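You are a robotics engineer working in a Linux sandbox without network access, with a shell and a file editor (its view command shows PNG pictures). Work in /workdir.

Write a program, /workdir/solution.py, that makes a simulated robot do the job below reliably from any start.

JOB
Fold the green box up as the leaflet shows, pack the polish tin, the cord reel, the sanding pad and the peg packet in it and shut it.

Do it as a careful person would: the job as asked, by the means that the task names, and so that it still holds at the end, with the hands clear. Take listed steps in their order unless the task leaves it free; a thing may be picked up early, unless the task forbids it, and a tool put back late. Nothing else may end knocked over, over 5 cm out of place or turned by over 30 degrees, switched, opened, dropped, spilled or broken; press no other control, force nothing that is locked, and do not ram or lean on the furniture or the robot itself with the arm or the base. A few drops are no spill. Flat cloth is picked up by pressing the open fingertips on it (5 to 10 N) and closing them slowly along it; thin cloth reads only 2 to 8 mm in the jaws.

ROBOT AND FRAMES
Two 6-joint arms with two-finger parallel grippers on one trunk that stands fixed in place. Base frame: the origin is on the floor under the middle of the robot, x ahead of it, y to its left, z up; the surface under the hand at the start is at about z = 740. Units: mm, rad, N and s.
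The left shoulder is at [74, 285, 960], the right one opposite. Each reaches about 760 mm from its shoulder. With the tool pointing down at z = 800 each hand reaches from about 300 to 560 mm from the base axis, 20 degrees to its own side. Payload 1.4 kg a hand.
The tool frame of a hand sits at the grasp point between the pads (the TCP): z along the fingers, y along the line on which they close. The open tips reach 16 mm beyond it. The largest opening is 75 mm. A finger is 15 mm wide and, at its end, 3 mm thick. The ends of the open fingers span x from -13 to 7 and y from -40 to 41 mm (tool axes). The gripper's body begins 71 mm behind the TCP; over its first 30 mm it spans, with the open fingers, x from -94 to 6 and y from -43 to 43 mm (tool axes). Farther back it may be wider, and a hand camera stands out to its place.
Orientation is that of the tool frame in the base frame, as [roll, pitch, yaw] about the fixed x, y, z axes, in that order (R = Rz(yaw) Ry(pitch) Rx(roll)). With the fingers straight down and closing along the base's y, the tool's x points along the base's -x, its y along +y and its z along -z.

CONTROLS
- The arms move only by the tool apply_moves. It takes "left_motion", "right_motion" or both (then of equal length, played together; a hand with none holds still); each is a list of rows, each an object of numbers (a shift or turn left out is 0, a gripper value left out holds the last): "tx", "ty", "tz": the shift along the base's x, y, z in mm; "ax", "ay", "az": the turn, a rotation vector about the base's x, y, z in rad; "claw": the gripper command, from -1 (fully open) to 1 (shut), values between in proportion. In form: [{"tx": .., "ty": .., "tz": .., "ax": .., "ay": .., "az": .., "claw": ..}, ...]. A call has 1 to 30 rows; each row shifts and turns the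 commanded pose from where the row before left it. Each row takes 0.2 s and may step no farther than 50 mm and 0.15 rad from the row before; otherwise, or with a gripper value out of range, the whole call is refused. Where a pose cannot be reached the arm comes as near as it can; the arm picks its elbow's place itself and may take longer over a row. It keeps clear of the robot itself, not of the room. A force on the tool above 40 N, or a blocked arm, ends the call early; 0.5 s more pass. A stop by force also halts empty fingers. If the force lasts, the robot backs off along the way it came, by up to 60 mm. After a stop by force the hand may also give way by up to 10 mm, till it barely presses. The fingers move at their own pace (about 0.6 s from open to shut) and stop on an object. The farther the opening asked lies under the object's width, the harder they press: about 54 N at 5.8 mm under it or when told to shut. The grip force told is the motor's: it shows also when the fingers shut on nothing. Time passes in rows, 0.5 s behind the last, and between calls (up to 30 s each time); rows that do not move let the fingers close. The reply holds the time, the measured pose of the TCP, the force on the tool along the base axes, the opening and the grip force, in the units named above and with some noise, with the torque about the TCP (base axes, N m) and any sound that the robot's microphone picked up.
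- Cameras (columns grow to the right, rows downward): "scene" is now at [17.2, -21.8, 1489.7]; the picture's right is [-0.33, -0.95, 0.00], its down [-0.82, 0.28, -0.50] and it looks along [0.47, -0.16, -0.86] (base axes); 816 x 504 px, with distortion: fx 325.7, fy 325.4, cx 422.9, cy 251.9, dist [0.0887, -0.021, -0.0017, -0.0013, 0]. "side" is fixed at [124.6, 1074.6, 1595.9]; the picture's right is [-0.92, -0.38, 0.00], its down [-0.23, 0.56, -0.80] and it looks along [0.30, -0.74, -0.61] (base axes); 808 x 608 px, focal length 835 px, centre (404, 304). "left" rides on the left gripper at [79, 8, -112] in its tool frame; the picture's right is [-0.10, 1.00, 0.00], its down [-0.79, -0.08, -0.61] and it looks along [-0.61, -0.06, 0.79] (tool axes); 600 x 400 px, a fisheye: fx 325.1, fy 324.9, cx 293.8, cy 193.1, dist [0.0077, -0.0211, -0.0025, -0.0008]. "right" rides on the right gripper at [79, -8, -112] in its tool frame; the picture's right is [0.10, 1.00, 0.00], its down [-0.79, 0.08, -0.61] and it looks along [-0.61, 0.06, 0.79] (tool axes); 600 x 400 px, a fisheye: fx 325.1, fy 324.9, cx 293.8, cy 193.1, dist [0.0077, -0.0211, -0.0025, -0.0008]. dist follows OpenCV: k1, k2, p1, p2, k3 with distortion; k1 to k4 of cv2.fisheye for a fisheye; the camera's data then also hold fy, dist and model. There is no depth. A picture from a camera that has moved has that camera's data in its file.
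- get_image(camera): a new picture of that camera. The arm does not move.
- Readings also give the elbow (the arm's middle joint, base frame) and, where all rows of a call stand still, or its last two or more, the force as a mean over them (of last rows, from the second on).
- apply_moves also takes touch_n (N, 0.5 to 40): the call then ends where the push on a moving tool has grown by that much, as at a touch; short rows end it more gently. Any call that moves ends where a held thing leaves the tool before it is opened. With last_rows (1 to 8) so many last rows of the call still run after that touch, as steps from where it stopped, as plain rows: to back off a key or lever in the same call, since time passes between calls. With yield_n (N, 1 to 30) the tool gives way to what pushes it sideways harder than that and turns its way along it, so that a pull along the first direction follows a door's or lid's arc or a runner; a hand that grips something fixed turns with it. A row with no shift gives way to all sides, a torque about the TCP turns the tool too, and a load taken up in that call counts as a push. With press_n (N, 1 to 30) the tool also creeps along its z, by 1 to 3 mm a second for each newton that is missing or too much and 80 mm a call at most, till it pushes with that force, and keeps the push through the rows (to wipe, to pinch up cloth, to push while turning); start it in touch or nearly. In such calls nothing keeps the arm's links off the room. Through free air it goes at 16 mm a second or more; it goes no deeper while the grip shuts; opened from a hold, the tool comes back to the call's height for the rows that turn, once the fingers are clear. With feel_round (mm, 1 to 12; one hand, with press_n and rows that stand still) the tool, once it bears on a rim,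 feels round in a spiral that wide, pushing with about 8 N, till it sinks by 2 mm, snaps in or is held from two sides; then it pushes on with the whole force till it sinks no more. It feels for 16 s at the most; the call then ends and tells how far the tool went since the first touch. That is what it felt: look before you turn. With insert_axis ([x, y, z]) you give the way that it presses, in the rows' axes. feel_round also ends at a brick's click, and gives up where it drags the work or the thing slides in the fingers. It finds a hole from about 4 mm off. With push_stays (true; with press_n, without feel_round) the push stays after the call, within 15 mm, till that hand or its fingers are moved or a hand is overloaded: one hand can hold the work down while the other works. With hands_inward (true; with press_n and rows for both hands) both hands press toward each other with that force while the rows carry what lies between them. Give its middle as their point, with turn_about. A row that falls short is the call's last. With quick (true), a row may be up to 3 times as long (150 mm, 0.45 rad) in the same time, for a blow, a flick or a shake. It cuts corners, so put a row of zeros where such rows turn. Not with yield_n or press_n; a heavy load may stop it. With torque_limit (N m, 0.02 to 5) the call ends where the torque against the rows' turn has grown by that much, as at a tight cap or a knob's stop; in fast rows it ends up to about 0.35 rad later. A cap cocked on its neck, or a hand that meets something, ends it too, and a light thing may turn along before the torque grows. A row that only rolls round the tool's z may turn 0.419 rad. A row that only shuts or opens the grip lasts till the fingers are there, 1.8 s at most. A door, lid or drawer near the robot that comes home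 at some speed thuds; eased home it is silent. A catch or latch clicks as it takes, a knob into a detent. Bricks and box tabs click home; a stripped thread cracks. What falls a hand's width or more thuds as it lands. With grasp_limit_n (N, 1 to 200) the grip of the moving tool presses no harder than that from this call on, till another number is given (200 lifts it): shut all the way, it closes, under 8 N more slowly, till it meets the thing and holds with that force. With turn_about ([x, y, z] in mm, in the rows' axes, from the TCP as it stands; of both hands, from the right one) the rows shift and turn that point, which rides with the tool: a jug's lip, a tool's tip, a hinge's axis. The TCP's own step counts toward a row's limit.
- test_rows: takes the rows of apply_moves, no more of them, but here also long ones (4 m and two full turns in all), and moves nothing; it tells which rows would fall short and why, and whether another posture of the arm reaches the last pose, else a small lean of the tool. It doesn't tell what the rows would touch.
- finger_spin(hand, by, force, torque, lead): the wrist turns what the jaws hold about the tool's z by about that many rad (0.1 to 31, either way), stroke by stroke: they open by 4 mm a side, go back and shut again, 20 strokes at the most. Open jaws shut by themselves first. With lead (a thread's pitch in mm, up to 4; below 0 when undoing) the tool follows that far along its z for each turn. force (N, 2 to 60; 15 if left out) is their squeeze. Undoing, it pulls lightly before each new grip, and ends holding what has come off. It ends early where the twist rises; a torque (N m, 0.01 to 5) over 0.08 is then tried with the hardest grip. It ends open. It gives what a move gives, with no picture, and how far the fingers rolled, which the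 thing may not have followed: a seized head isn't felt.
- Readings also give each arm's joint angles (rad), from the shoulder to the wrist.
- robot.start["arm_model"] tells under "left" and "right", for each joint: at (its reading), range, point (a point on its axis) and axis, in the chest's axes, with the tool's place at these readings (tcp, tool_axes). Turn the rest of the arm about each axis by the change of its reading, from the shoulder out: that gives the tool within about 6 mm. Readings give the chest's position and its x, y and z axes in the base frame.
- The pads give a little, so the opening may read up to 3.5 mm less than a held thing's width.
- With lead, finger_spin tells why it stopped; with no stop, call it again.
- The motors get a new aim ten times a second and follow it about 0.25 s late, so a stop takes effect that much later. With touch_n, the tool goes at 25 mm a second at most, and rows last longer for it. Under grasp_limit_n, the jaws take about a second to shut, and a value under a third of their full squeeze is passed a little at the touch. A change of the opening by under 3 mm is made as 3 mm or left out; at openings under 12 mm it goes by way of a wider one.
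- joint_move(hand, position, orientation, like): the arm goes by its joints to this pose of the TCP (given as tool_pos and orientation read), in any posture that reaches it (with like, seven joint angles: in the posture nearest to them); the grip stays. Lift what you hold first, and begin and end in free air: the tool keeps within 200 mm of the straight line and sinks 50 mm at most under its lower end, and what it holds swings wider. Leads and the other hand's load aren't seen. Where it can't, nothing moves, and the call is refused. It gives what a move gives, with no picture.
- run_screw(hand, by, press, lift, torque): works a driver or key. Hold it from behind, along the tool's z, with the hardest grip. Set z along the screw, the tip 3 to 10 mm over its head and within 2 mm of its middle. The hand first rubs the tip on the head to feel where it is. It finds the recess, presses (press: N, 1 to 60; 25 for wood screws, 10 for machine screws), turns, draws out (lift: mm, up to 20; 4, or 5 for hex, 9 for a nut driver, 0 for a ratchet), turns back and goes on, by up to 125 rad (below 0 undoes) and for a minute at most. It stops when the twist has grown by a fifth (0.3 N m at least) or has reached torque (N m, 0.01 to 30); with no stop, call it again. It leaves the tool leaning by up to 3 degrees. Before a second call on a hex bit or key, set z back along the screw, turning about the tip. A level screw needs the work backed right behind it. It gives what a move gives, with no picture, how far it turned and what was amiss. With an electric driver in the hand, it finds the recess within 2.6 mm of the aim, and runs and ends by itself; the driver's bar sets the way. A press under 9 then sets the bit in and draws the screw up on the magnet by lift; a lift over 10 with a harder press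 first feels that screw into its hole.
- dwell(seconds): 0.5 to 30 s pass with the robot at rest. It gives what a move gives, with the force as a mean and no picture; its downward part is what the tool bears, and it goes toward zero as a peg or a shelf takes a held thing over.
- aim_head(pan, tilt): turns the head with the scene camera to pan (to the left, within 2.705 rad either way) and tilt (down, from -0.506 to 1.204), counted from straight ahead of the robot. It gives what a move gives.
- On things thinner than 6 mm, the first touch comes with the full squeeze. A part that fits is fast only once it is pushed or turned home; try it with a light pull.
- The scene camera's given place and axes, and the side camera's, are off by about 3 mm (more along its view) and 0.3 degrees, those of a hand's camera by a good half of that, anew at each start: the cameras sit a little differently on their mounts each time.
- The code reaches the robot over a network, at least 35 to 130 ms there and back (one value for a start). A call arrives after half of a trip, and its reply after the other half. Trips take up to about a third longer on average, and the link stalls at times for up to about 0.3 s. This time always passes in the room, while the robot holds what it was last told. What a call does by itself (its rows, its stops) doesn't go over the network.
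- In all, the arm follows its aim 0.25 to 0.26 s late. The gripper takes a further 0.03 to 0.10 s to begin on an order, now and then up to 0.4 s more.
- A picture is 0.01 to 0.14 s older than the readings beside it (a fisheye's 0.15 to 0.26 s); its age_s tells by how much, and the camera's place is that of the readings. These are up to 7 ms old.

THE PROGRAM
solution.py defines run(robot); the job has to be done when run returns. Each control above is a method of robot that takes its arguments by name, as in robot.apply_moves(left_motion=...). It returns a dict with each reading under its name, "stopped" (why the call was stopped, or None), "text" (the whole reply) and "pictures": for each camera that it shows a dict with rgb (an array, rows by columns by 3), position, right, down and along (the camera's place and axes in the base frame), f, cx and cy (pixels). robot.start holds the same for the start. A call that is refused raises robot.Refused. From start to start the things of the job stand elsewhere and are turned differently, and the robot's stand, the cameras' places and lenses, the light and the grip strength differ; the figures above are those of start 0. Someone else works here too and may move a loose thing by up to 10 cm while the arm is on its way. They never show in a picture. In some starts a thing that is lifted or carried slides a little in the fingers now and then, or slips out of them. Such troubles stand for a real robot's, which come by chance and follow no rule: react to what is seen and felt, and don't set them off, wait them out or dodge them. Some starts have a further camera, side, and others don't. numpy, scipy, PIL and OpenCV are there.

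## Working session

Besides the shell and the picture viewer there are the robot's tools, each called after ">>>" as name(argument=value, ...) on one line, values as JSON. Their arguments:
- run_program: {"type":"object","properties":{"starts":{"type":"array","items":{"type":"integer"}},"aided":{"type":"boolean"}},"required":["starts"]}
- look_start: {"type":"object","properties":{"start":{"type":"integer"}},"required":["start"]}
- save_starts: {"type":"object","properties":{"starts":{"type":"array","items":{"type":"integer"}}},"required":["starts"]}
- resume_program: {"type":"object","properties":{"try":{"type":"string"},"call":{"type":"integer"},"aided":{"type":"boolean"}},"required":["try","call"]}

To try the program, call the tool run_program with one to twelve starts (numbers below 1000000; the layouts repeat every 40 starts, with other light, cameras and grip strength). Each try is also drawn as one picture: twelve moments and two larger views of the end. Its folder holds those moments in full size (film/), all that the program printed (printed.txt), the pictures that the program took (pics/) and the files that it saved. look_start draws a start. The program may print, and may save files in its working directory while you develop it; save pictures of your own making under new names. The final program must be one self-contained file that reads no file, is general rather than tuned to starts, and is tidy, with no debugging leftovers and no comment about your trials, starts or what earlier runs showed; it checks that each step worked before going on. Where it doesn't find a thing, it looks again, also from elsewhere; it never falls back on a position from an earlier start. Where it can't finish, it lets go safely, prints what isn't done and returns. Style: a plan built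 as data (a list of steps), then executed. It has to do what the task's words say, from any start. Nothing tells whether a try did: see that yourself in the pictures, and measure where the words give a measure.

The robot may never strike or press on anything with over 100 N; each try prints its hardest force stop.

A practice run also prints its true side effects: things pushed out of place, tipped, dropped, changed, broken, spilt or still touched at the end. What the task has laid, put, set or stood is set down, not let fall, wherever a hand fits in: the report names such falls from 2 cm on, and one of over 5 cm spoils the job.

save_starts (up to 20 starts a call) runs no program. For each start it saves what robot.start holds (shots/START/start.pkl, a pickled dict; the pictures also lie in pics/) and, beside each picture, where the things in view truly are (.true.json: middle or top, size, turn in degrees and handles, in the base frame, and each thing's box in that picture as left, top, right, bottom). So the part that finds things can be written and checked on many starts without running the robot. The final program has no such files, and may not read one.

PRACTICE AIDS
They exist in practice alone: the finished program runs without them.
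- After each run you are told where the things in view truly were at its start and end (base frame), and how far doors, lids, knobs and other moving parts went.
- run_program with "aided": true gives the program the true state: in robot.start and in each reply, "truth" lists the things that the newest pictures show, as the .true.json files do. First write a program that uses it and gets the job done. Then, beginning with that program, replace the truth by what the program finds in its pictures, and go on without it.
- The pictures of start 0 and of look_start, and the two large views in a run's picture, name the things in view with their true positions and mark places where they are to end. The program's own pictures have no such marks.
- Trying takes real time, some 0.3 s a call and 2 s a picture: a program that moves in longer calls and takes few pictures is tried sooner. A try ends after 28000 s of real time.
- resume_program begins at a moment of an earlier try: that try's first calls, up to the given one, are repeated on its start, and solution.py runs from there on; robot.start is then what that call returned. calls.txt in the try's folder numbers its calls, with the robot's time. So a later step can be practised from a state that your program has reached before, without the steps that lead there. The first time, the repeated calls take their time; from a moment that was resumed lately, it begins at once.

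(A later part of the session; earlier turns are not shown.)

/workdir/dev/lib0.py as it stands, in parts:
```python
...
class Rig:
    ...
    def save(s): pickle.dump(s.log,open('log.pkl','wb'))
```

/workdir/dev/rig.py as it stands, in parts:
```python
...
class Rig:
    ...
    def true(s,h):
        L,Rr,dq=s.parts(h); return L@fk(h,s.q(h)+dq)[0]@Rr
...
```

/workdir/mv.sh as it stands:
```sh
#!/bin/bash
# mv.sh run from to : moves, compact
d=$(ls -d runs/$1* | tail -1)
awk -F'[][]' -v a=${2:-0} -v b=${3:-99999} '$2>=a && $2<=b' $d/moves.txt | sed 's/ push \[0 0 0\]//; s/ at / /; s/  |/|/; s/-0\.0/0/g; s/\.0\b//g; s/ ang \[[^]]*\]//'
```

```bash
cd /workdir; grep -v "out of reach: row 1" runs/100_start125/out.txt | sed -n '/=== 0/,$p' | cut -c1-170 | grep -v spot; ./mv.sh 100_start125 245 347 | cut -c1-150
```

```text
[0] === 0 find the blank t=0 real=0
[6]   edge (np.float64(184.0), np.float64(1.3877787807814457e-17)) at 301,270,-10 err -6.8,0.9,0.3 
[6] === 1 calibrate roughly t=8 real=11
[8]   track  at 301,270,-10 err -6.8,0.9,0.3  sh=0.74
[50]   track  at 301,270,-10 err -9.1,-0.5,0.3  sh=0.75
[50]   cal 13 [0.8 0.3 5.8 3.2 0.6 11.3 7.1 -6.4 4.3 -1.1 -1.0 0.5 -0.0 0.8 -0.8] [2.4 -0.3 -0.0 9.1 -9.5 -2.9 1.2 1.6 -2.7 -1.2 -1.0 1.2 -1.7 0.2 0.9] [-2.7 1.5 0.0 -0.7
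[50] === 2 clear the way t=66 real=111
[55]   carry peg packet 45
[67]   carry cord reel 45
[88]   carry sanding pad 45
[100]   carry polish tin 45
[107] === 3 raise one side t=162 real=256
[111]   track l at 301,270,-10 err -7.2,-1.1,0.1  sh=0.74
[111]   pinch_up left 48 20
[143]   track l at 300,273,-10 err -7.1,-0.8,-0.1 fs=65 sh=0.79
[143] === 4 tow the blank to its place t=232 real=365
[143]   tow
[152]   track  at 379,10,0 err -8.1,-0.5,0.1  sh=0.97
[152]   tow
[161]   track  at 387,8,1 err -8.8,-1.3,0.3  sh=0.98
[161] === 5 calibrate t=282 real=445
[162]   track  at 387,8,1 err -8.8,-1.3,0.3  sh=0.98
[227]   track  at 387,8,1 err -7.9,-1.1,0.2  sh=0.98
[227]   cal 33 [-0.1 2.2 1.4 7.6 0.3 10.4 5.9 -5.0 3.7 -0.6 -3.0 -0.1 -0.3 0.6 1.2] [2.0 1.3 0.4 7.8 -8.7 -2.9 2.3 2.8 0.0 -0.9 -1.9 0.9 -1.2 -0.1 -0.5] [-3.0 0.5 -2.8 -0
[227] === 6 raise the other side t=354 real=577
[227]   tow
[236]   track  at 398,11,1 err -7.5,-0.9,0.3  sh=0.97
[240]   track l at 398,11,1 err -7.4,-1.4,0.2  sh=0.89
[240]   pinch_up left 48 20
[262]   TROUBLE the flap has not come up
[268]   track  at 387,14,1 err -7.6,-0.8,-0.4  sh=0.98
[268]   tow
[277]   track  at 398,81,-1 err -8.2,-0.4,0.3  sh=0.98
[281]   track l at 398,81,-1 err -8.3,-0.7,0.2  sh=0.92
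[281]   pinch_up left 48 20
[304]   TROUBLE the flap has not come up
[310]   track  at 390,83,-1 err -7.3,-1.2,-0.4  sh=0.98
[310]   tow
[318]   track  at 397,140,-1 err -8.0,-0.8,0.4  sh=0.97
[318]   tow
[318]   TROUBLE the box is out of reach
[322]   track  at 397,140,-1 err -8.0,-0.8,0.4  sh=0.98
[326]   track l at 397,140,-1 err -8.2,-1.0,0.3  sh=0.92
[326]   pinch_up left 48 20
[347]   TROUBLE the flap has not come up
[353]   track  at 388,142,-1 err -7.6,-1.2,-0.2  sh=0.98
[353]   tow
[362]   track  at 396,142,-1 err -7.4,-1.1,-0.5  sh=0.97
[362]   tow
[362]   TROUBLE the box is out of reach
[367]   track  at 396,142,-1 err -7.4,-1.1,-0.5  sh=0.98
[367]   tow
[376]   track  at 394,138,-1 err -7.1,-0.5,-0.4  sh=0.99
[376]   tow
[376]   TROUBLE the box is out of reach
[376] FAILED raise the other side the box is out of reach
[245] L 10 [-66 40 3] miss [4.6 -2.7 5.2] push [0 0 -19] F [1 -2 21] lag 3 54 o 74.8 
[246] L 5 [-66 40 3] miss [6.6 -2.9 4.9] push [3 0 -19] F [-3 -2 17] lag 1 41 o 71 
[247] L 4 [-66 40 3] miss [6.1 -2.6 5.5] push [2 0 -19] F [-3 -1 17] lag 2 36 o 71 
[248] L 4 [-66 40 3] miss [6.9 -3.4 3.2] push [2 0 -19] F [-3 -2 21] lag 2 60 o 71 
[249] L 4 [-66 40 3] miss [6 -2.7 5.6] push [2 0 -19] F [-5 0 18] lag 2 35 o 71 
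[250] L 4 [-66 40 3] miss [7.1 -3.3 3.2] push [2 0 -19] F [-4 -2 22] lag 3 60 o 71 
[251] L 4 [-66 40 3] miss [6.1 -2.9 5.2] push [2 0 -19] F [-3 0 16] lag 3 36 o 70.7 
[252] L 4 [-66 40 3] miss [6.8 -3.3 3.3] push [2 0 -19] F [-3 -2 21] lag 2 60 o 70.7 
[253] L 8 [-66 40 45] miss [0.8 -2.6 0] F [-3 4 0] lag 0 3 o 73.7 
[254] L 9 [-66 40 3] miss [5 -1 3.2] push [0 0 -19] F [4 -3 19] lag 2 58 o 73.4 
[255] L 20 [-66 40 3] miss [18.6 -4.8 0.8] push [0 0 -6] F [-1 -1 5] lag 3 19 o 74.8 
[256] L 10 [-66 40 45] miss [2.3 -3.5 2.2] F [4 -4 -1] lag 0 5 o 75.1 
[257] L 10 [-66 40 3] miss [5.3 -2.1 5.4] push [0 0 -19] F [4 -2 20] lag 1 54 o 74.8 
[258] L 5 [-66 40 3] miss [8.4 -3.7 4.6] push [3 0 -19] F [-2 -4 18] lag 1 41 o 57.8 
[259] L 4 [-66 40 3] miss [9.6 -3.8 4.8] push [2 0 -19] F [-1 -4 16] lag 3 36 o 37.5 
[260] L 4 [-66 40 3] miss [14 -5.4 3] push [2 0 -19] F [-2 -1 21] lag 2 53 o 17.8 
[261] L 9 [-86 40 3] miss [5.2 -3.8 3.4] push [0 0 -10] F [2 -2 9] lag 0 21 o 0 
[262] L 8 [-66 40 45] miss [2.4 0 2.9] F [4 -3 -1] lag 0 3 o 74.5 
[263] L 6 [-70 43 75] miss [1.5 -2 4.6] F [-1 0 -2] lag 0 5 o 74.5 
[264] R 5 [-125 -421 166] miss [-1.1 -0.4 0.9] F [-2 0 0] lag 0 1 o 75.1 
[265] L 5 [-70 43 110] miss [2.6 -1.7 4.3] F [0 1 -2] lag 0 5 o 74.5 
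[266] L 14 [-102 413 170] miss [1.8 -1.9 2.3] F [2 1 1] lag 1 4 o 74.5 
[267] R 1 [-120 -427 170] miss [-0.4 -0.2 1.6] F [0 0 0] lag 0 2 o 75.1 
[270] L 14 [86 35 100] miss [-1 2 -0.3] F [-5 2 0] lag 0 2 o 59.7 
[271] L 14 [86 35 9] miss [1.7 1.4 -2.5] F [-1 1 1] lag 0 3 o 1.9 
[272] L 12 [104 101 9] miss [4.1 2.6 -2.5] F [-4 -1 1] lag 1 5 o 1.9 
[273] L 2 [108 103 9] miss [4.7 2.4 -2.4] F [-3 0 1] lag 1 5 o 1.9 
[274] L 10 [104 101 100] miss [2.6 -1.8 5.8] F [-4 2 -1] lag 0 7 o 49.4 
[275] L 4 [86 35 110] miss [1.8 -1.2 4] F [0 1 -1] lag 0 5 o 49.4 
[276] L 14 [-116 340 170] miss [-1.5 -0.7 0.3] F [-3 -2 -2] lag 0 2 o 73.4 
[279] L 14 [-66 40 100] miss [4.3 1.8 2.7] F [-2 3 0] lag 1 6 o 73.4 
[282] L 2 [-67 40 75] miss [1.3 0.6 0.7] F [3 -3 -1] lag 0 2 o 73.4 
[283] L 10 [-67 40 3] miss [5.7 -3 4.9] push [0 0 -19] F [-1 -2 20] lag 2 50 o 73.4 
[284] L 20 [-67 40 3] miss [7.4 -3.4 0.4] push [0 0 -6] F [4 -2 3] lag 3 11 o 74.8 
[285] L 9 [-67 40 45] miss [-2.2 -0.6 -0.2] F [3 -2 -1] lag 0 3 o 74.8 
[286] L 10 [-67 40 3] miss [6 -4.5 5] push [0 0 -19] F [1 -1 17] lag 2 47 o 74.8 
[287] L 5 [-67 40 3] miss [4.9 -5.2 4.6] push [3 0 -19] F [-4 -2 17] lag 1 31 o 65.1 
[288] L 4 [-67 40 3] miss [7.7 -5.3 4.7] push [2 0 -19] F [-3 0 16] lag 3 27 o 64.5 
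[289] L 4 [-67 40 3] miss [8.5 -5.7 2.5] push [2 0 -19] F [-3 -2 20] lag 0 47 o 64.5 
[290] L 4 [-67 40 3] miss [8.1 -5.5 4.9] push [2 0 -19] F [-3 1 17] lag 3 26 o 64.5 
[291] L 4 [-67 40 3] miss [8.7 -5.3 2.7] push [2 0 -19] F [-4 -2 22] lag 1 47 o 64.5 
[292] L 4 [-67 40 3] miss [8.1 -5.1 4.5] push [2 0 -19] F [0 -1 14] lag 3 27 o 64.3 
[293] L 4 [-67 40 3] miss [8.6 -5.3 2.7] push [2 0 -19] F [-3 -1 21] lag 0 47 o 64.3 
[294] L 8 [-67 40 45] miss [-1.6 -0.2 -1.4] F [2 0 0] lag 0 2 o 74.8 
[295] L 9 [-67 40 3] miss [5.5 -4.4 4.8] push [0 0 -19] F [-1 -1 19] lag 2 50 o 74.5 
[296] L 20 [-67 40 3] miss [8.1 -5 0.6] push [0 0 -6] F [2 -1 4] lag 3 12 o 74.8 
[297] L 9 [-67 40 45] miss [-1 -1.5 0.2] F [2 -1 0] lag 0 2 o 75.1 
[298] L 10 [-67 40 3] miss [7.1 -5.8 5] push [0 0 -19] F [-3 -1 19] lag 2 47 o 74.8 
[299] L 5 [-67 40 3] miss [7.4 -6 4.4] push [3 0 -19] F [-6 -2 17] lag 1 30 o 64.3 
[300] L 4 [-67 40 3] miss [10.4 -5.8 4.6] push [2 0 -19] F [-4 -1 17] lag 4 26 o 64.3 
[301] L 4 [-67 40 3] miss [7.3 -5.9 2.3] push [2 0 -19] F [-2 0 20] lag 1 48 o 43.2 
[302] L 4 [-67 40 3] miss [9.4 -5.8 4.6] push [2 0 -19] F [-3 0 18] lag 4 26 o 23 
[303] L 9 [-86 40 3] miss [3.6 -5.8 3.2] push [0 0 -10] F [0 0 6] lag 0 17 o 0 
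[304] L 8 [-67 40 45] miss [-2.3 -2.2 0] F [1 -1 -1] lag 0 3 o 74.8 
[305] L 6 [-65 45 75] miss [0.7 -2.4 -0.6] F [0 1 -2] lag 0 3 o 74.8 
[306] R 5 [-102 -502 169] miss [-0.1 0 0.1] F [-1 1 0] lag 0 0 o 75.1 
[307] L 5 [-65 45 110] miss [0.1 -2.6 1] F [1 0 0] lag 0 3 o 74.8 
[308] L 15 [-114 338 170] miss [-0.6 -2.5 -1.7] F [-3 -2 -2] lag 0 3 o 74.8 
[309] R 1 [-103 -502 170] miss [-0.3 0.1 0.8] F [1 -1 0] lag 0 1 o 75.1 
[312] L 14 [86 -35 100] miss [0.4 0.4 -1.3] F [-8 5 -1] lag 0 1 o 58.9 
[313] L 14 [86 -35 9] miss [-0.7 1 0.2] F [-2 1 0] lag 1 1 o 1.9 
[314] L 12 [99 26 9] miss [-0.1 0.5 -0.4] F [-2 0 0] lag 0 1 o 1.9 
[315] L 10 [99 26 100] miss [-1.9 0.7 5.5] F [-3 2 -1] lag 0 6 o 50.5 
[316] L 4 [86 -35 110] miss [-0.9 0.5 6.1] F [-1 -1 -1] lag 0 6 o 50.5 
[317] L 14 [-116 280 170] miss [-3.9 -0.1 1.6] F [1 1 1] lag 0 4 o 74.5 
[319] L 5 [-108 280 168] miss [0.2 -0.4 0.1] F [1 1 0] lag 0 0 o 74.5 
[320] R 5 [-102 -561 169] miss [-0.6 -0.6 0.1] F [1 0 -1] lag 0 1 o 75.1 
[321] L 1 [-112 280 170] miss [-0.7 0 0.3] F [3 2 2] lag 0 1 o 74.5 
[324] L 14 [-66 40 100] miss [4.2 -0.8 -0.4] F [-2 3 0] lag 0 4 o 74.5 
[327] L 2 [-66 40 75] miss [0.7 1.3 -1.9] F [3 -1 0] lag 0 3 o 74.5 
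[328] L 10 [-66 40 3] miss [6.8 -3.4 5.7] push [0 0 -19] F [1 -1 21] lag 2 48 o 74.2 
[329] L 20 [-66 40 3] miss [10.5 -3.2 0.8] push [0 0 -6] F [1 0 5] lag 3 12 o 74.8 
[330] L 10 [-66 40 45] miss [2.5 -0.1 2.5] F [3 -1 -1] lag 0 3 o 75.1 
[331] L 10 [-66 40 3] miss [8.8 -3.1 5.4] push [0 0 -19] F [2 -1 19] lag 3 43 o 75.1 
[332] L 5 [-66 40 3] miss [7.6 -3.1 4.3] push [3 0 -19] F [-4 -4 19] lag 2 25 o 68 
[333] L 4 [-66 40 3] miss [9 -3.1 5.1] push [2 0 -19] F [-3 -1 18] lag 3 22 o 67.5 
[334] L 4 [-66 40 3] miss [9.6 -3.5 2.6] push [2 0 -19] F [-4 -1 24] lag 1 40 o 67.5 
[335] L 4 [-66 40 3] miss [9.2 -3.2 4.9] push [2 0 -19] F [-4 -2 19] lag 3 22 o 67.5 
[336] L 4 [-66 40 3] miss [9.5 -3.8 2.6] push [2 0 -19] F [-3 -1 27] lag 1 40 o 67.5 
[337] L 4 [-66 40 3] miss [9.3 -3.3 4.7] push [2 0 -19] F [-3 0 15] lag 3 22 o 67.2 
[338] L 4 [-66 40 3] miss [9.9 -3.6 2.4] push [2 0 -19] F [-3 -2 25] lag 1 39 o 67.2 
[339] L 8 [-66 40 45] miss [3.1 -2.6 2.5] F [-3 1 1] lag 0 5 o 74.8 
[340] L 9 [-66 40 3] miss [8.2 -1.3 5.6] push [0 0 -19] F [4 -1 17] lag 2 47 o 74.5 
[341] L 20 [-66 40 3] miss [10.9 -2.3 0.8] push [0 0 -6] F [2 -1 7] lag 2 12 o 74.8 
[342] L 10 [-66 40 45] miss [3 -1.8 2.7] F [2 -1 -1] lag 0 4 o 74.8 
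[343] L 10 [-66 40 3] miss [6.3 -1 4] push [0 0 -19] F [4 -1 22] lag 2 47 o 74.5 
[344] L 5 [-66 40 3] miss [11.7 -2.1 3.8] push [3 0 -19] F [1 -2 18] lag 1 24 o 45.9 
[345] L 4 [-66 40 3] miss [14.1 -3.1 4.8] push [2 0 -19] F [-3 -1 18] lag 3 20 o 17 
[346] L 9 [-87 40 3] miss [10.7 -3 2.9] push [0 0 -10] F [-3 -1 7] lag 0 11 o 0 
[347] L 8 [-66 40 45] miss [4.5 -0.8 3.5] F [0 0 -1] lag 0 6 o 74.8 
```

```bash
cd /workdir; sed -n '/=== 20/,$p' runs/100_start135/out.txt | cut -c1-170 | head -50; ./mv.sh 100_start135 705 720 | cut -c1-150; ls runs/100_start135/pics | tail -100 | grep png | head -20
```

```text
[684] === 20 pack the cord reel t=1225 real=1754
[687]   track  at 392,5,0 err -1.9,2.4,0.2 WT=92(+6) IW=87(+5) nfe=90(-9) ffe=90(-8) sh=0.94
[692]   spot cord reel right [402.0 -380.0 0.0] err [0.0 2.0 0.0]
[692]   carry cord reel 72
[700]   track  at 392,4,0 err -1.8,2.7,0.2 WT=92(+7) IW=87(+5) nfe=90(-8) ffe=90(-8) sh=0.94
[705]   spot cord reel right [426.0 -22.0 0.0] err [-1.0 7.0 0.0]
[705] === 21 pack the sanding pad t=1260 real=1824
[708]   track  at 392,4,0 err -1.8,2.6,0.2 WT=92(+8) IW=87(+5) nfe=90(-8) ffe=90(-8) sh=0.94
[713]   spot sanding pad right [428.0 -290.0 3.0] err [-1.0 3.0 3.0]
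[713]   carry sanding pad 72
[716]   TROUBLE the sanding pad is not in the fingers
[721]   track  at 392,4,0 err -1.8,2.5,0.2 WT=92(+8) IW=87(+5) nfe=90(-8) ffe=90(-8) sh=0.94
[722]   track  at 392,4,0 err -1.8,2.4,0.2 WT=92(+9) IW=87(+5) nfe=90(-8) ffe=90(-7) sh=0.93
[723]   spot sanding pad scene NONE
[725]   spot sanding pad right NONE
[727]   spot sanding pad right NONE
[729]   spot sanding pad right NONE
[731]   spot sanding pad right NONE
[733]   spot sanding pad right NONE
[733]   TROUBLE the sanding pad is not found
[738]   track  at 392,4,0 err -1.9,2.5,0.2 WT=92(+9) IW=87(+5) nfe=90(-8) ffe=90(-8) sh=0.93
[739]   track  at 392,4,0 err -1.9,2.4,0.2 WT=92(+10) IW=87(+5) tuc=64(-4) nfe=90(-8) ffe=90(-7) sh=0.93
[740]   spot sanding pad scene NONE
[742]   spot sanding pad right NONE
[744]   spot sanding pad right NONE
[746]   spot sanding pad right NONE
[748]   spot sanding pad right NONE
[750]   spot sanding pad right NONE
[750]   TROUBLE the sanding pad is not found
[755]   track  at 392,4,0 err -1.8,2.3,0.2 WT=92(+10) IW=87(+5) tuc=64(-4) nfe=90(-8) ffe=90(-7) sh=0.94
[756]   track  at 392,4,0 err -1.8,2.3,0.2 WT=92(+11) IW=87(+5) tuc=64(-5) nfe=90(-8) ffe=90(-7) sh=0.93
[757]   spot sanding pad scene NONE
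[759]   spot sanding pad right NONE
[761]   spot sanding pad right NONE
[763]   spot sanding pad right NONE
[765]   spot sanding pad right NONE
[767]   spot sanding pad right NONE
[767]   TROUBLE the sanding pad is not found
[772]   track  at 392,4,0 err -1.8,2.3,0.2 WT=92(+11) IW=87(+5) tuc=64(-4) nfe=90(-8) ffe=90(-7) sh=0.93
[773]   track  at 392,4,0 err -1.8,2.3,0.2 WT=92(+12) IW=87(+5) tuc=64(-5) nfe=90(-8) ffe=90(-7) sh=0.94
[774]   spot sanding pad scene NONE
[776]   spot sanding pad right NONE
[778]   spot sanding pad right NONE
[780]   spot sanding pad right NONE
[782]   spot sanding pad right NONE
[784]   spot sanding pad right NONE
[784]   TROUBLE the sanding pad is not found
[789]   track  at 392,4,0 err -1.8,2.4,0.2 WT=92(+12) IW=87(+5) tuc=64(-4) nfe=90(-8) ffe=90(-7) sh=0.94
[790]   track  at 392,4,0 err -1.8,2.5,0.2 WT=92(+12) IW=87(+5) nfe=90(-8) ffe=90(-8) sh=0.93
[791]   spot sanding pad scene NONE
[706] R 5 [34 -53 110] miss [-0.6 0.6 5.8] F [4 2 -1] lag 0 6 o 75 
[707] R 14 [-111 -426 170] miss [-2.2 -0.3 4.8] F [-1 1 0] lag 1 5 o 75 
[711] R 6 [16 -297 75] miss [2.6 -3.6 -1.1] F [-3 -1 0] lag 0 5 o 75 
[714] R 7 [37 -297 7] miss [-11.2 -0.2 -17.2] F [-3 0 10] lag 2 20 o 74.9 
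[715] R 3 [31 -297 7] miss [-17.1 -1.6 -16.9] F [-1 -2 11] lag 1 23 o 74.9 
[716] R 6 [31 -297 7] miss [-0.8 3.5 0.2] F [0 1 0] lag 0 4 o 0.2 
[717] L 5 [-109 413 170] miss [0 0.1 0.1] F [0 0 2] lag 0 0 o 74.8 
[718] R 8 [8 -302 71] miss [-1.1 3.3 0.9] F [1 -1 -2] lag 0 4 o 14.5 
[719] R 5 [8 -302 110] miss [0.6 4.3 2.4] F [1 0 -1] lag 0 5 o 14.5 
[720] R 5 [-111 -426 170] miss [-2.4 2.1 2.9] F [0 0 -2] lag 0 4 o 75 
721_right.png
724_scene.png
725_scene.png
729_right.png
737_scene.png
738_scene.png
742_right.png
745_scene.png
746_scene.png
750_right.png
758_scene.png
759_scene.png
760_scene.png
762_right.png
764_right.png
766_right.png
768_right.png
770_right.png
775_scene.png
776_scene.png
```

```bash
cd /workdir; ls runs/100_start135/pics | grep png | awk -F_ '$1>700 && $1<730' | tr '\n' ' '; python3 - <<'E'
import pickle,glob
for n in ('0709','0713','0721','0723'):
    for f in glob.glob(f'runs/100_start135/v{n}_*.pkl'):
        d=pickle.load(open(f,'rb')); print(f,{k:(v and (v['centre'],v['yaw'],v.get('size'))) for k,v in d['truth'].items()})
E
grep -n "THINGS =" -A6 src/p2.py; sed -n '/^def likeness/,$p' src/p2.py
```

```text
701_right.png 704_scene.png 705_left.png 719_scene.png 720_left.png 721_right.png 724_scene.png 725_scene.png 729_right.png runs/100_start135/v0709_scene.pkl {'peg packet': ([522.0, -320.0, 750.0], 0.0, [70.0, 36.0, 21.0]), 'sanding pad': ([429.0, -293.0, 750.0], -180.0, [66.0, 42.0, 20.0]), 'polish tin': ([346.0, -454.0, 750.0], -8.0, [51.0, 51.0, 20.0]), 'cord reel': ([427.0, -29.0, 754.0], -96.0, [48.0, 48.0, 22.0])}
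runs/100_start135/v0713_right.pkl {'peg packet': ([522.0, -320.0, 750.0], 0.0, [70.0, 36.0, 21.0]), 'sanding pad': ([429.0, -293.0, 750.0], -180.0, [66.0, 42.0, 20.0]), 'polish tin': ([346.0, -454.0, 750.0], -8.0, [51.0, 51.0, 20.0]), 'cord reel': ([427.0, -29.0, 754.0], -96.0, [48.0, 48.0, 22.0])}
runs/100_start135/v0721_scene.pkl {'peg packet': ([522.0, -320.0, 750.0], 0.0, [70.0, 36.0, 21.0]), 'sanding pad': ([451.0, -258.0, 761.0], 174.0, [66.0, 42.0, 20.0]), 'polish tin': ([346.0, -454.0, 750.0], -8.0, [51.0, 51.0, 20.0]), 'cord reel': ([427.0, -29.0, 754.0], -96.0, [48.0, 48.0, 22.0])}
runs/100_start135/v0723_scene.pkl {'peg packet': ([522.0, -320.0, 750.0], 0.0, [70.0, 36.0, 21.0]), 'sanding pad': ([451.0, -258.0, 761.0], 174.0, [66.0, 42.0, 20.0]), 'polish tin': ([346.0, -454.0, 750.0], -8.0, [51.0, 51.0, 20.0]), 'cord reel': ([427.0, -29.0, 754.0], -96.0, [48.0, 48.0, 22.0])}
def likeness(name, top, bench, box):
    """How much each cell of a map looks like the thing, from 0 to 1; and the same for the packet's green stripe."""
    light, red, yellow = (unshaded if name == 'peg packet' else tints)(top, bench)
    stripe = ramp(red, -0.06, -0.18) * (1 - cv2.dilate(top.paint(map(top.cast, box.outlines())), disc(2)))
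    return {'cord reel': ramp(red, 0.2, 0.5),
            'polish tin': ramp(yellow, 0.05, 0.16) * ramp(red, 0.32, 0.22) * ramp(red, -0.2, -0.1),
            'sanding pad': ramp(yellow, -0.06, -0.15) * ramp(light, 0.15, -0.05) * ramp(red, -0.3, -0.2),
            'peg packet': np.maximum(ramp(yellow, -0.015, -0.06) * ramp(light, -0.25, -0.05) * ramp(red, -0.3, -0.15), stripe)}[name], stripe


def search_thing(name, top, signs, stripe):
    """The best place for a thing whose top lies in the map's plane: fit, x, y, yaw."""
    def fit(yaw, middle, depth):
        outline = footprint(name, *middle, yaw) + (0, 0, TABLE + top.z)
        scores = top.match(signs, [top.cast(np.r_[outline, outline - (0, 0, depth)])], middle, 90, 8)
        for side in (-1, 1) if name == 'peg packet' else ():
            band = at(flat(*middle, yaw), [(x, side * y, 0) for x in (-35, 35) for y in (11.5, 17.5)])
            scores = np.maximum(scores, 0.75 * scores + 0.5 * top.match(stripe, [band], middle, 60, 8))
        return *top.peak(scores), yaw

    _, x, y, yaw = max(fit(yaw, top.points[..., :2].mean((0, 1)), 0) for yaw in range(0, 1 if is_round(name) else 180, 15))
    turns = [0] if is_round(name) else np.arange(-15, 16, 3)
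    return vec(*max(fit(yaw + turn, vec(x, y), 0 if name == 'cord reel' else THINGS[name][2]) for turn in turns))


class Bench:
    """The bench's near edge, and how far each spot on it is from the big things that stand there."""

    def __init__(self, views, bench, box):
        top, other = (Map(view, (60, 900), (-700, 800), 0, 4) for view in views)
        self.origin, self.cell = top.origin, top.cell
        light, red, yellow = np.where(top.shown, tints(top, bench), tints(other, bench))
        bare = ramp(np.hypot(red, yellow), 0.075, 0.035) * ramp(light, -0.6, -0.35)
        seen = (top.shown | other.shown) & (cv2.dilate(top.paint(map(top.cast, box.outlines())), disc(3)) == 0)
        x, y = top.points[..., 0], top.points[..., 1]

        def band(line, low, high):
            beyond = x - line[0] - line[1] * y
            return seen & (np.abs(y) < 420) & (beyond > low) & (beyond <= high)

        line = max(product(np.arange(100, box['x'] - 40, 4), np.arange(-.06, .07, .02)),
                   key=lambda line: bare[band(line, 0, 40)].sum() - 2 * bare[band(line, -24, 0)].sum())
        # The bench's front face shows as a darker strip before the edge itself.
        levels = vec(*[np.median(light[band(line, d - 2, d + 2)]) for d in range(0, 40, 4)])
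        self.line = line[0] + 4 * np.argmax(levels > levels[-1] - 0.06), line[1]
        on_bench = x > self.edge(y) + 12
        self.free = self.distances(on_bench & seen & (bare < 0.4))
        self.sure = self.distances(on_bench & (seen & (bare < 0.4) | ~top.shown & ~other.shown))

    def distances(self, taken):
        """How far each cell is from the big patches among those taken."""
        taken = cv2.morphologyEx(cv2.morphologyEx(taken.astype(np.uint8), cv2.MORPH_CLOSE, disc(1)), cv2.MORPH_OPEN, disc(2))
        fixed = cv2.morphologyEx(taken, cv2.MORPH_OPEN, disc(11))
        for _ in range(14):
            fixed = cv2.dilate(fixed, disc(1)) & taken
        outside, inside = (np.minimum(cv2.distanceTransform(mask, cv2.DIST_L2, 3), 200) for mask in (1 - fixed, fixed))
        return (outside - inside) * self.cell

    def edge(self, y):
        return self.line[0] + self.line[1] * y

    def clearance(self, points, sure=False):
        """The distance from big things; if it is to be sure, also from what the arms have hidden."""
        cells = (np.asarray(points)[..., :2] - self.origin) / self.cell
        values = map_coordinates(self.sure if sure else self.free, np.moveaxis(cells, -1, 0).reshape(2, -1), order=1, mode='nearest')
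        return values.reshape(cells.shape[:-1])
```

```bash
cd /workdir; python3 - <<'E'
from PIL import Image
d='runs/100_start135/pics/'
a=Image.open(d+'729_right.png'); b=Image.open(d+'737_scene.png'); c=Image.open(d+'742_right.png'); e=Image.open(d+'762_right.png')
im=Image.new('RGB',(1416,904)); im.paste(a,(0,0)); im.paste(b,(600,0)); im.paste(e,(0,404)); im.paste(Image.open(d+'766_right.png'),(600,504)); im.save('tmp/v.png')
E
grep -n "sanding pad" runs/100_start137/out.txt | head -20; ./mv.sh 100_start137 672 692 | cut -c1-150; grep -n "THINGS" src/p1.py | head -3
```

```text
8:[50]   spot sanding pad scene [446.0 -312.0 114.0] err [5.0 0.0 7.0]
11:[61]   spot sanding pad scene [446.0 -312.0 114.0] err [5.0 0.0 7.0]
15:[72]   spot sanding pad scene [446.0 -312.0 114.0] err [5.0 0.0 7.0]
103:[660]   spot sanding pad scene [446.0 -310.0 114.0] err [5.0 2.0 7.0]
107:[672]   spot sanding pad scene [446.0 -310.0 114.0] err [5.0 2.0 7.0]
108:[672] === 21 pack the sanding pad t=1187 real=1729
110:[674]   spot sanding pad scene [446.0 -310.0 114.0] err [5.0 2.0 7.0]
111:[678]   spot sanding pad right [446.0 -310.0 111.0] err [5.0 2.0 4.0]
112:[678]   carry sanding pad 72
113:[680]   TROUBLE the sanding pad is not in the fingers
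116:[688]   spot sanding pad scene [402.0 -220.0 114.0] err [3.0 2.0 8.0]
117:[692]   spot sanding pad right [402.0 -220.0 111.0] err [3.0 2.0 5.0]
118:[692]   carry sanding pad 72
[676] R 10 [51 -300 75] miss [0.9 -0.5 -1] F [-4 -1 0] lag 0 1 o 58.1 
[679] R 7 [59 -318 7] miss [-1.4 -0.3 -1.1] F [-2 0 0] lag 0 2 o 58.1 
[680] R 6 [59 -318 7] miss [-0.6 0.4 0] F [0 1 0] lag 0 1 o 0 
[681] L 5 [-105 411 170] miss [0.4 -0.2 0] F [1 1 0] lag 0 0 o 75 
[682] R 8 [52 -297 71] miss [1.1 0.8 3.6] F [3 0 -1] lag 0 4 o 14.1 
[683] L 1 [-105 412 170] miss [0.4 0.4 0.3] F [0 0 0] lag 0 1 o 75 
[684] R 5 [52 -297 110] miss [0.9 0.8 3.9] F [-2 -1 -2] lag 0 4 o 14.1 
[685] R 11 [-107 -428 170] miss [-2.2 1.4 2.2] F [3 -1 0] lag 1 3 o 75 
[690] R 11 [7 -210 95] miss [2.8 -1.1 -1.2] F [-1 -1 1] lag 0 3 o 75 
274:THINGS = {'peg packet': (70, 36, 21), 'sanding pad': (66, 42, 20), 'polish tin': (51, 51, 20), 'cord reel': (48, 48, 22)}
278:    return THINGS[name][0] == THINGS[name][1]
282:    length, width = np.add(THINGS[name][:2], 2 * grow) / 2
```

View /workdir/tmp/v.png

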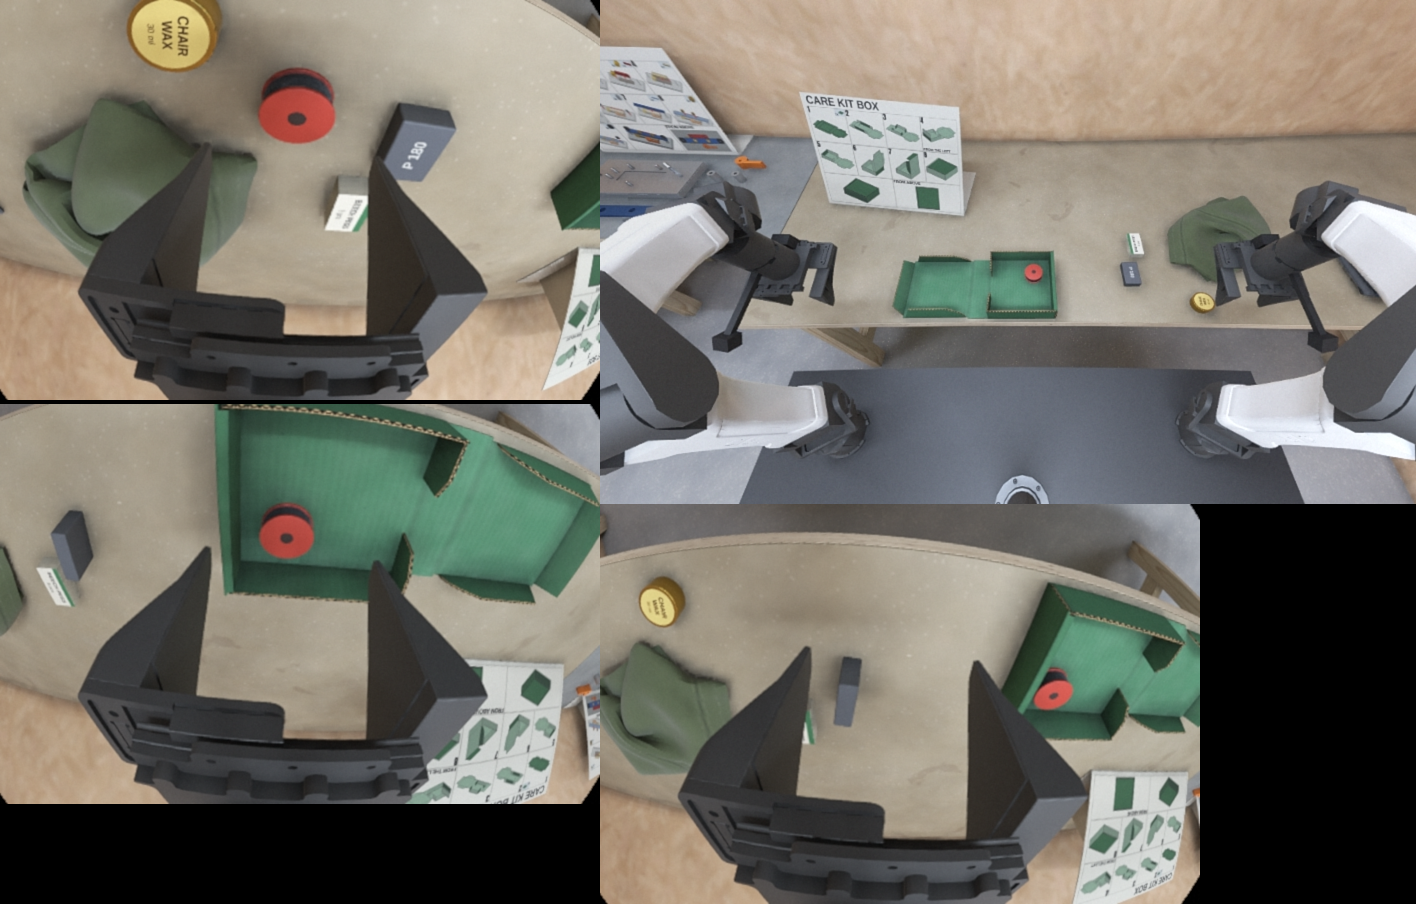

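```bash
cd /workdir; cat tmp/fake.py; sed -n 110,175p src/p1.py; sed -n '/=== 6/,/=== 7/p' runs/100_start148/out.txt | cut -c1-150; ./mv.sh 100_start148 300 316 | cut -c1-150
```

```text
"""Kinematic dry run: a fake robot that follows its commands; reports joint room per step."""
import sys,pickle,numpy as np
src=''.join(open(f'src/p{i}.py').read() for i in (1,2,3,4,5,9)); exec(src)
st=pickle.load(open('shots/0/start.pkl','rb'))
class Fake:
    Refused=ValueError; start=st
class B:
    def edge(s,y): return EDGE+0*y
    def clearance(s,p): return np.full(np.asarray(p).shape[:-1],500.)
def trial(x,y,yaw):
    rig=Rig(Fake()); rig.bench=B(); rig.box=Box(x=x,y=y,yaw=yaw); worst={}; cur=[None]; t=[0]
    def call(control,**k):
        for h in HANDS:
            T=rig.command[h]; rig.reading[h+'_tool_pos']=T[:3,3]; rig.reading[h+'_orientation']=Rotation.from_matrix(T[:3,:3]).as_euler('xyz')
            if h+'_motion' in k and control=='apply_moves': rig.reading[h+'_opening']=rig.last[h].opening if rig.last[h].grip and rig.last[h].opening else rig.jaws[h]
        if control=='apply_moves': t[0]+=.2*len([v for n,v in k.items() if 'motion' in n][0])+.6
        if 'stop' in str(cur[0]) or 'lock' in str(cur[0]): rig.sounds+=['c']*2
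        return dict(text='',stopped=None)
    rig.call=call; rig.allowed=lambda *a,**k:True; rig.track=lambda *a,**k:None; rig.miss=lambda h,k:np.zeros(3)
    aim=rig.aim
    def aim2(h,key):
        q=rig.arms[h].joints(key.pose); T,p,a=forward(h,q); q=q+np.cross(a,at(T,key.tip)-p)@key.push/1000/STIFFNESS
        m=np.degrees(np.minimum(q-LOW,HIGH-q)); k=(cur[0],h[0])
        if m.min()<worst.get(k,(99,))[0]: worst[k]=(m.min(),m.argmin(),at(inv(rig.box.frame),key.p).round())
        return aim(h,key)
    rig.aim=aim2; globals()['place_box']=lambda *a:None
    for title,step,*a in PLAN[3:]:
        if step in (pack,calibrate) or "tow" in title: continue
        cur[0]=title
        try: step(rig,*a)
        except Trouble as e: print('  trouble',title,e)
    print((x,y,yaw),'time',round(t[0]))
    for k,w in worst.items():
        if w[0]<3: print('    ',k,round(w[0],1),'joint',w[1],w[2])
EDGE=190
for a in ((363,-10,4),(399,30,4)): trial(*a)

def forward(hand, q):
    """The tool's pose, and a point on each joint's axis with that axis."""
    p, R, points, axes = SHOULDER[hand], np.eye(3), [], []
    for (offset, axis), angle in zip(LINKS, q):
        p = p + R @ offset
        points.append(p)
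        axes.append(R[:, axis])
        R = R @ rot(np.eye(3)[axis] * angle)
    return pose(R, p) @ FLANGE, np.array(points), np.array(axes)


def backward(hand, T):
    """Joint angles for a tool pose; beyond the arm's reach the elbow lies outside its range."""
    F = T @ inv(FLANGE)
    w = F[:3, 3] - SHOULDER[hand]
    swing = np.arctan2(w[1], w[0])
    M = rot((0, 0, -swing)) @ F[:3, :3]
    pitch = np.arctan2(-M[2, 0], M[0, 0])
    pitch += 2 * np.pi * (pitch < -np.pi / 2)
    r, z = np.hypot(w[0], w[1]) - 20 - 74 * np.cos(pitch), w[2] + 74 * np.sin(pitch)
    upper, fore = 264., np.hypot(245, 60)
    bend = np.arccos(np.clip((r * r + z * z - upper ** 2 - fore ** 2) / (2 * upper * fore), -1, 1))
    lift = np.arctan2(r, z) - np.arctan2(fore * np.sin(bend), upper + fore * np.cos(bend))
    elbow = bend - np.pi / 2 + np.arctan2(60, 245)
    return vec(swing, lift, elbow, pitch - lift - elbow,
               np.arcsin(np.clip(M[1, 0], -1, 1)), np.arctan2(-M[1, 2], M[1, 1]))


def room(q):
    """Degrees left to the nearest joint limit."""
    return np.degrees(np.minimum(q - LOW, HIGH - q)).min()


class Arm:
    """An arm with its errors: joint offsets, the pose of its foot and the seat of its camera."""
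    SPREAD = np.repeat([4., 12, 7, 3, 2], 3)

    def __init__(self, hand, mount):
        self.hand, self.mount, self.error = hand, mount, np.zeros(15)

    @property
    def offsets(self):
        return self.error[:6] / 200

    @property
    def foot(self):
        R, middle = rot(self.error[9:12] / 200), vec(400, 0, 800)
        return pose(R, middle - R @ middle + self.error[6:9])

    def tool(self, q):
        return self.foot @ forward(self.hand, q + self.offsets)[0] @ pose(np.eye(3), self.error[12:])

    def joints(self, T):
        return backward(self.hand, inv(self.foot) @ T @ pose(np.eye(3), -self.error[12:])) - self.offsets

    def camera(self, q):
        return self.tool(q) @ self.mount

    def balls(self, q, opening):
        """Rows of x, y, z, radius that cover the arm; the last three are its camera."""
        T, p = self.tool(q), at(self.foot, forward(self.hand, q + self.offsets)[1])
        links = [(*(a + t * (b - a)), 58) for a, b in ((p[1], p[2]), (p[2], p[3])) for t in np.linspace(0, 1, 7)]
        hand = [(-3 - reach * t, side * (opening / 2 + 2 + 13 * t), 12 - 77 * t, 10 + 14 * t)
                for side in (-1, 1) for reach in (8, 40, 72) for t in np.linspace(0, 1, 7)]
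        hand += [(x, y, -90, 30) for x in (-15, -45, -75) for y in (-38, 0, 38)]
[218] === 6 raise the other side t=333 real=519
[218]   tow
[227]   track  at 412,13,0 err 3.7,-1.9,-0.2 ns=66(+7) sh=0.99
[227]   tow
[236]   track  at 411,77,0 err 3.0,-1.7,-0.2 ns=66(+6) sh=0.99
[240]   track l at 411,77,0 err 3.6,-2.2,-0.2  sh=0.90
[240]   pinch_up left 48 20
[275]   track l at 412,77,0 err 4.4,-1.6,-0.5 fs=65 sh=0.96
[275] === 7 set the far side upright t=454 real=693
[300] R 4 [109 -28 110] miss [34.5 10.7 20] F [0 1 -1] lag 0 10 o 0 
[301] R 10 [-50 -309 130] miss [-3.7 -4 -9] F [1 1 1] lag 1 10 o 74.9 
[305] L 9 [0 58 85] miss [2.6 1 -0.2] F [0 1 2] lag 0 3 o 20.1 
[306] L 10 [0 58 3] miss [-1.9 1.4 0.1] push [0 0 -15] F [-3 2 16] lag 3 72 o 20.1 
[309] R 8 [130 -28 95] miss [48.4 21 25.9] F [0 0 0] lag 0 6 o 0 
[310] L 8 [2 99 62] miss [-0.6 2.5 1.4] F [0 1 -3] lag 0 3 o 20.1 
[311] R 5 [86 -46 79] miss [1.5 -1.2 2.3] F [-2 -1 2] lag 1 12 o 0 
[312] R 2 [86 -46 79] miss [0.8 -2.2 2.2] F [-1 -1 0] lag 1 12 o 0 
[313] L 5 [2 99 110] miss [-2.6 1.5 2.9] F [-1 0 -1] lag 0 4 o 20.1 
[314] L 14 [-159 415 170] miss [-3.4 3 1.5] F [-3 -2 -2] lag 0 5 o 74.9 
[315] R 5 [85 -44 110] miss [0.5 -2.2 34.3] F [0 0 0] lag 4 26 o 0 
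[316] R 2 [85 -44 110] miss [4.1 -1.7 36.5] F [1 1 -1] lag 5 24 o 0 
```

```bash
cd /workdir; sed -i 's/^for a in ((363.*/for a in eval(sys.argv[1]) if len(sys.argv)>1 else ((363,-10,4),(399,30,4)): trial(*a)/' tmp/fake.py; python3 tmp/fake.py "((400,10,0),(412,10,0),(440,10,0),(440,-40,0),(440,-80,0))" | grep -v trouble; python3 - <<'E'
import json,glob
for s in (28,):
    for f in glob.glob(f'/workdir/shots/{s}/pics/*scene.true.json'):
        for t in json.load(open(f)):
            if 'green box ' not in t['name']: print(t['name'],t.get('centre') or t.get('top'),t.get('size'))
E
```

```text
(400, 10, 0) time 681
     ('raise one side', 'l') -33.3 joint 5 [-66. -40. 100.]
     ('raise the other side', 'l') -28.4 joint 5 [ 86. -40.   4.]
(412, 10, 0) time 682
     ('raise one side', 'l') -32.0 joint 5 [-66. -40. 100.]
     ('raise the other side', 'l') -27.1 joint 5 [ 86. -40.   4.]
(440, 10, 0) time 690
     ('raise one side', 'l') -29.3 joint 5 [-66. -40. 100.]
     ('raise the other side', 'l') -24.2 joint 5 [ 86. -40.   4.]
     ('set the far side upright', 'r') -4.6 joint 2 [124. -28.  95.]
(440, -40, 0) time 646
     ('raise one side', 'l') -32.5 joint 5 [-66. -40. 100.]
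     ('raise the other side', 'l') -28.9 joint 5 [ 86. -40.   4.]
     ('set the far side upright', 'r') -4.6 joint 2 [150. -28.  95.]
     ('fold the far back ear in', 'l') -4.6 joint 2 [128.  83. 100.]
(440, -80, 0) time 640
     ('raise one side', 'l') -34.6 joint 5 [-66. -40. 100.]
     ('raise the other side', 'l') -32.1 joint 5 [ 86. -40.   4.]
     ('set the far side upright', 'r') -4.6 joint 2 [150. -28.  95.]
     ('fold the far back ear in', 'l') -4.6 joint 2 [128.  83. 100.]
     ('fold the far front ear in', 'l') -4.6 joint 2 [ 86.  35. 100.]Traceback (most recent call last):
  File "<stdin>", line 5, in <module>
TypeError: string indices must be integers, not 'str'
```

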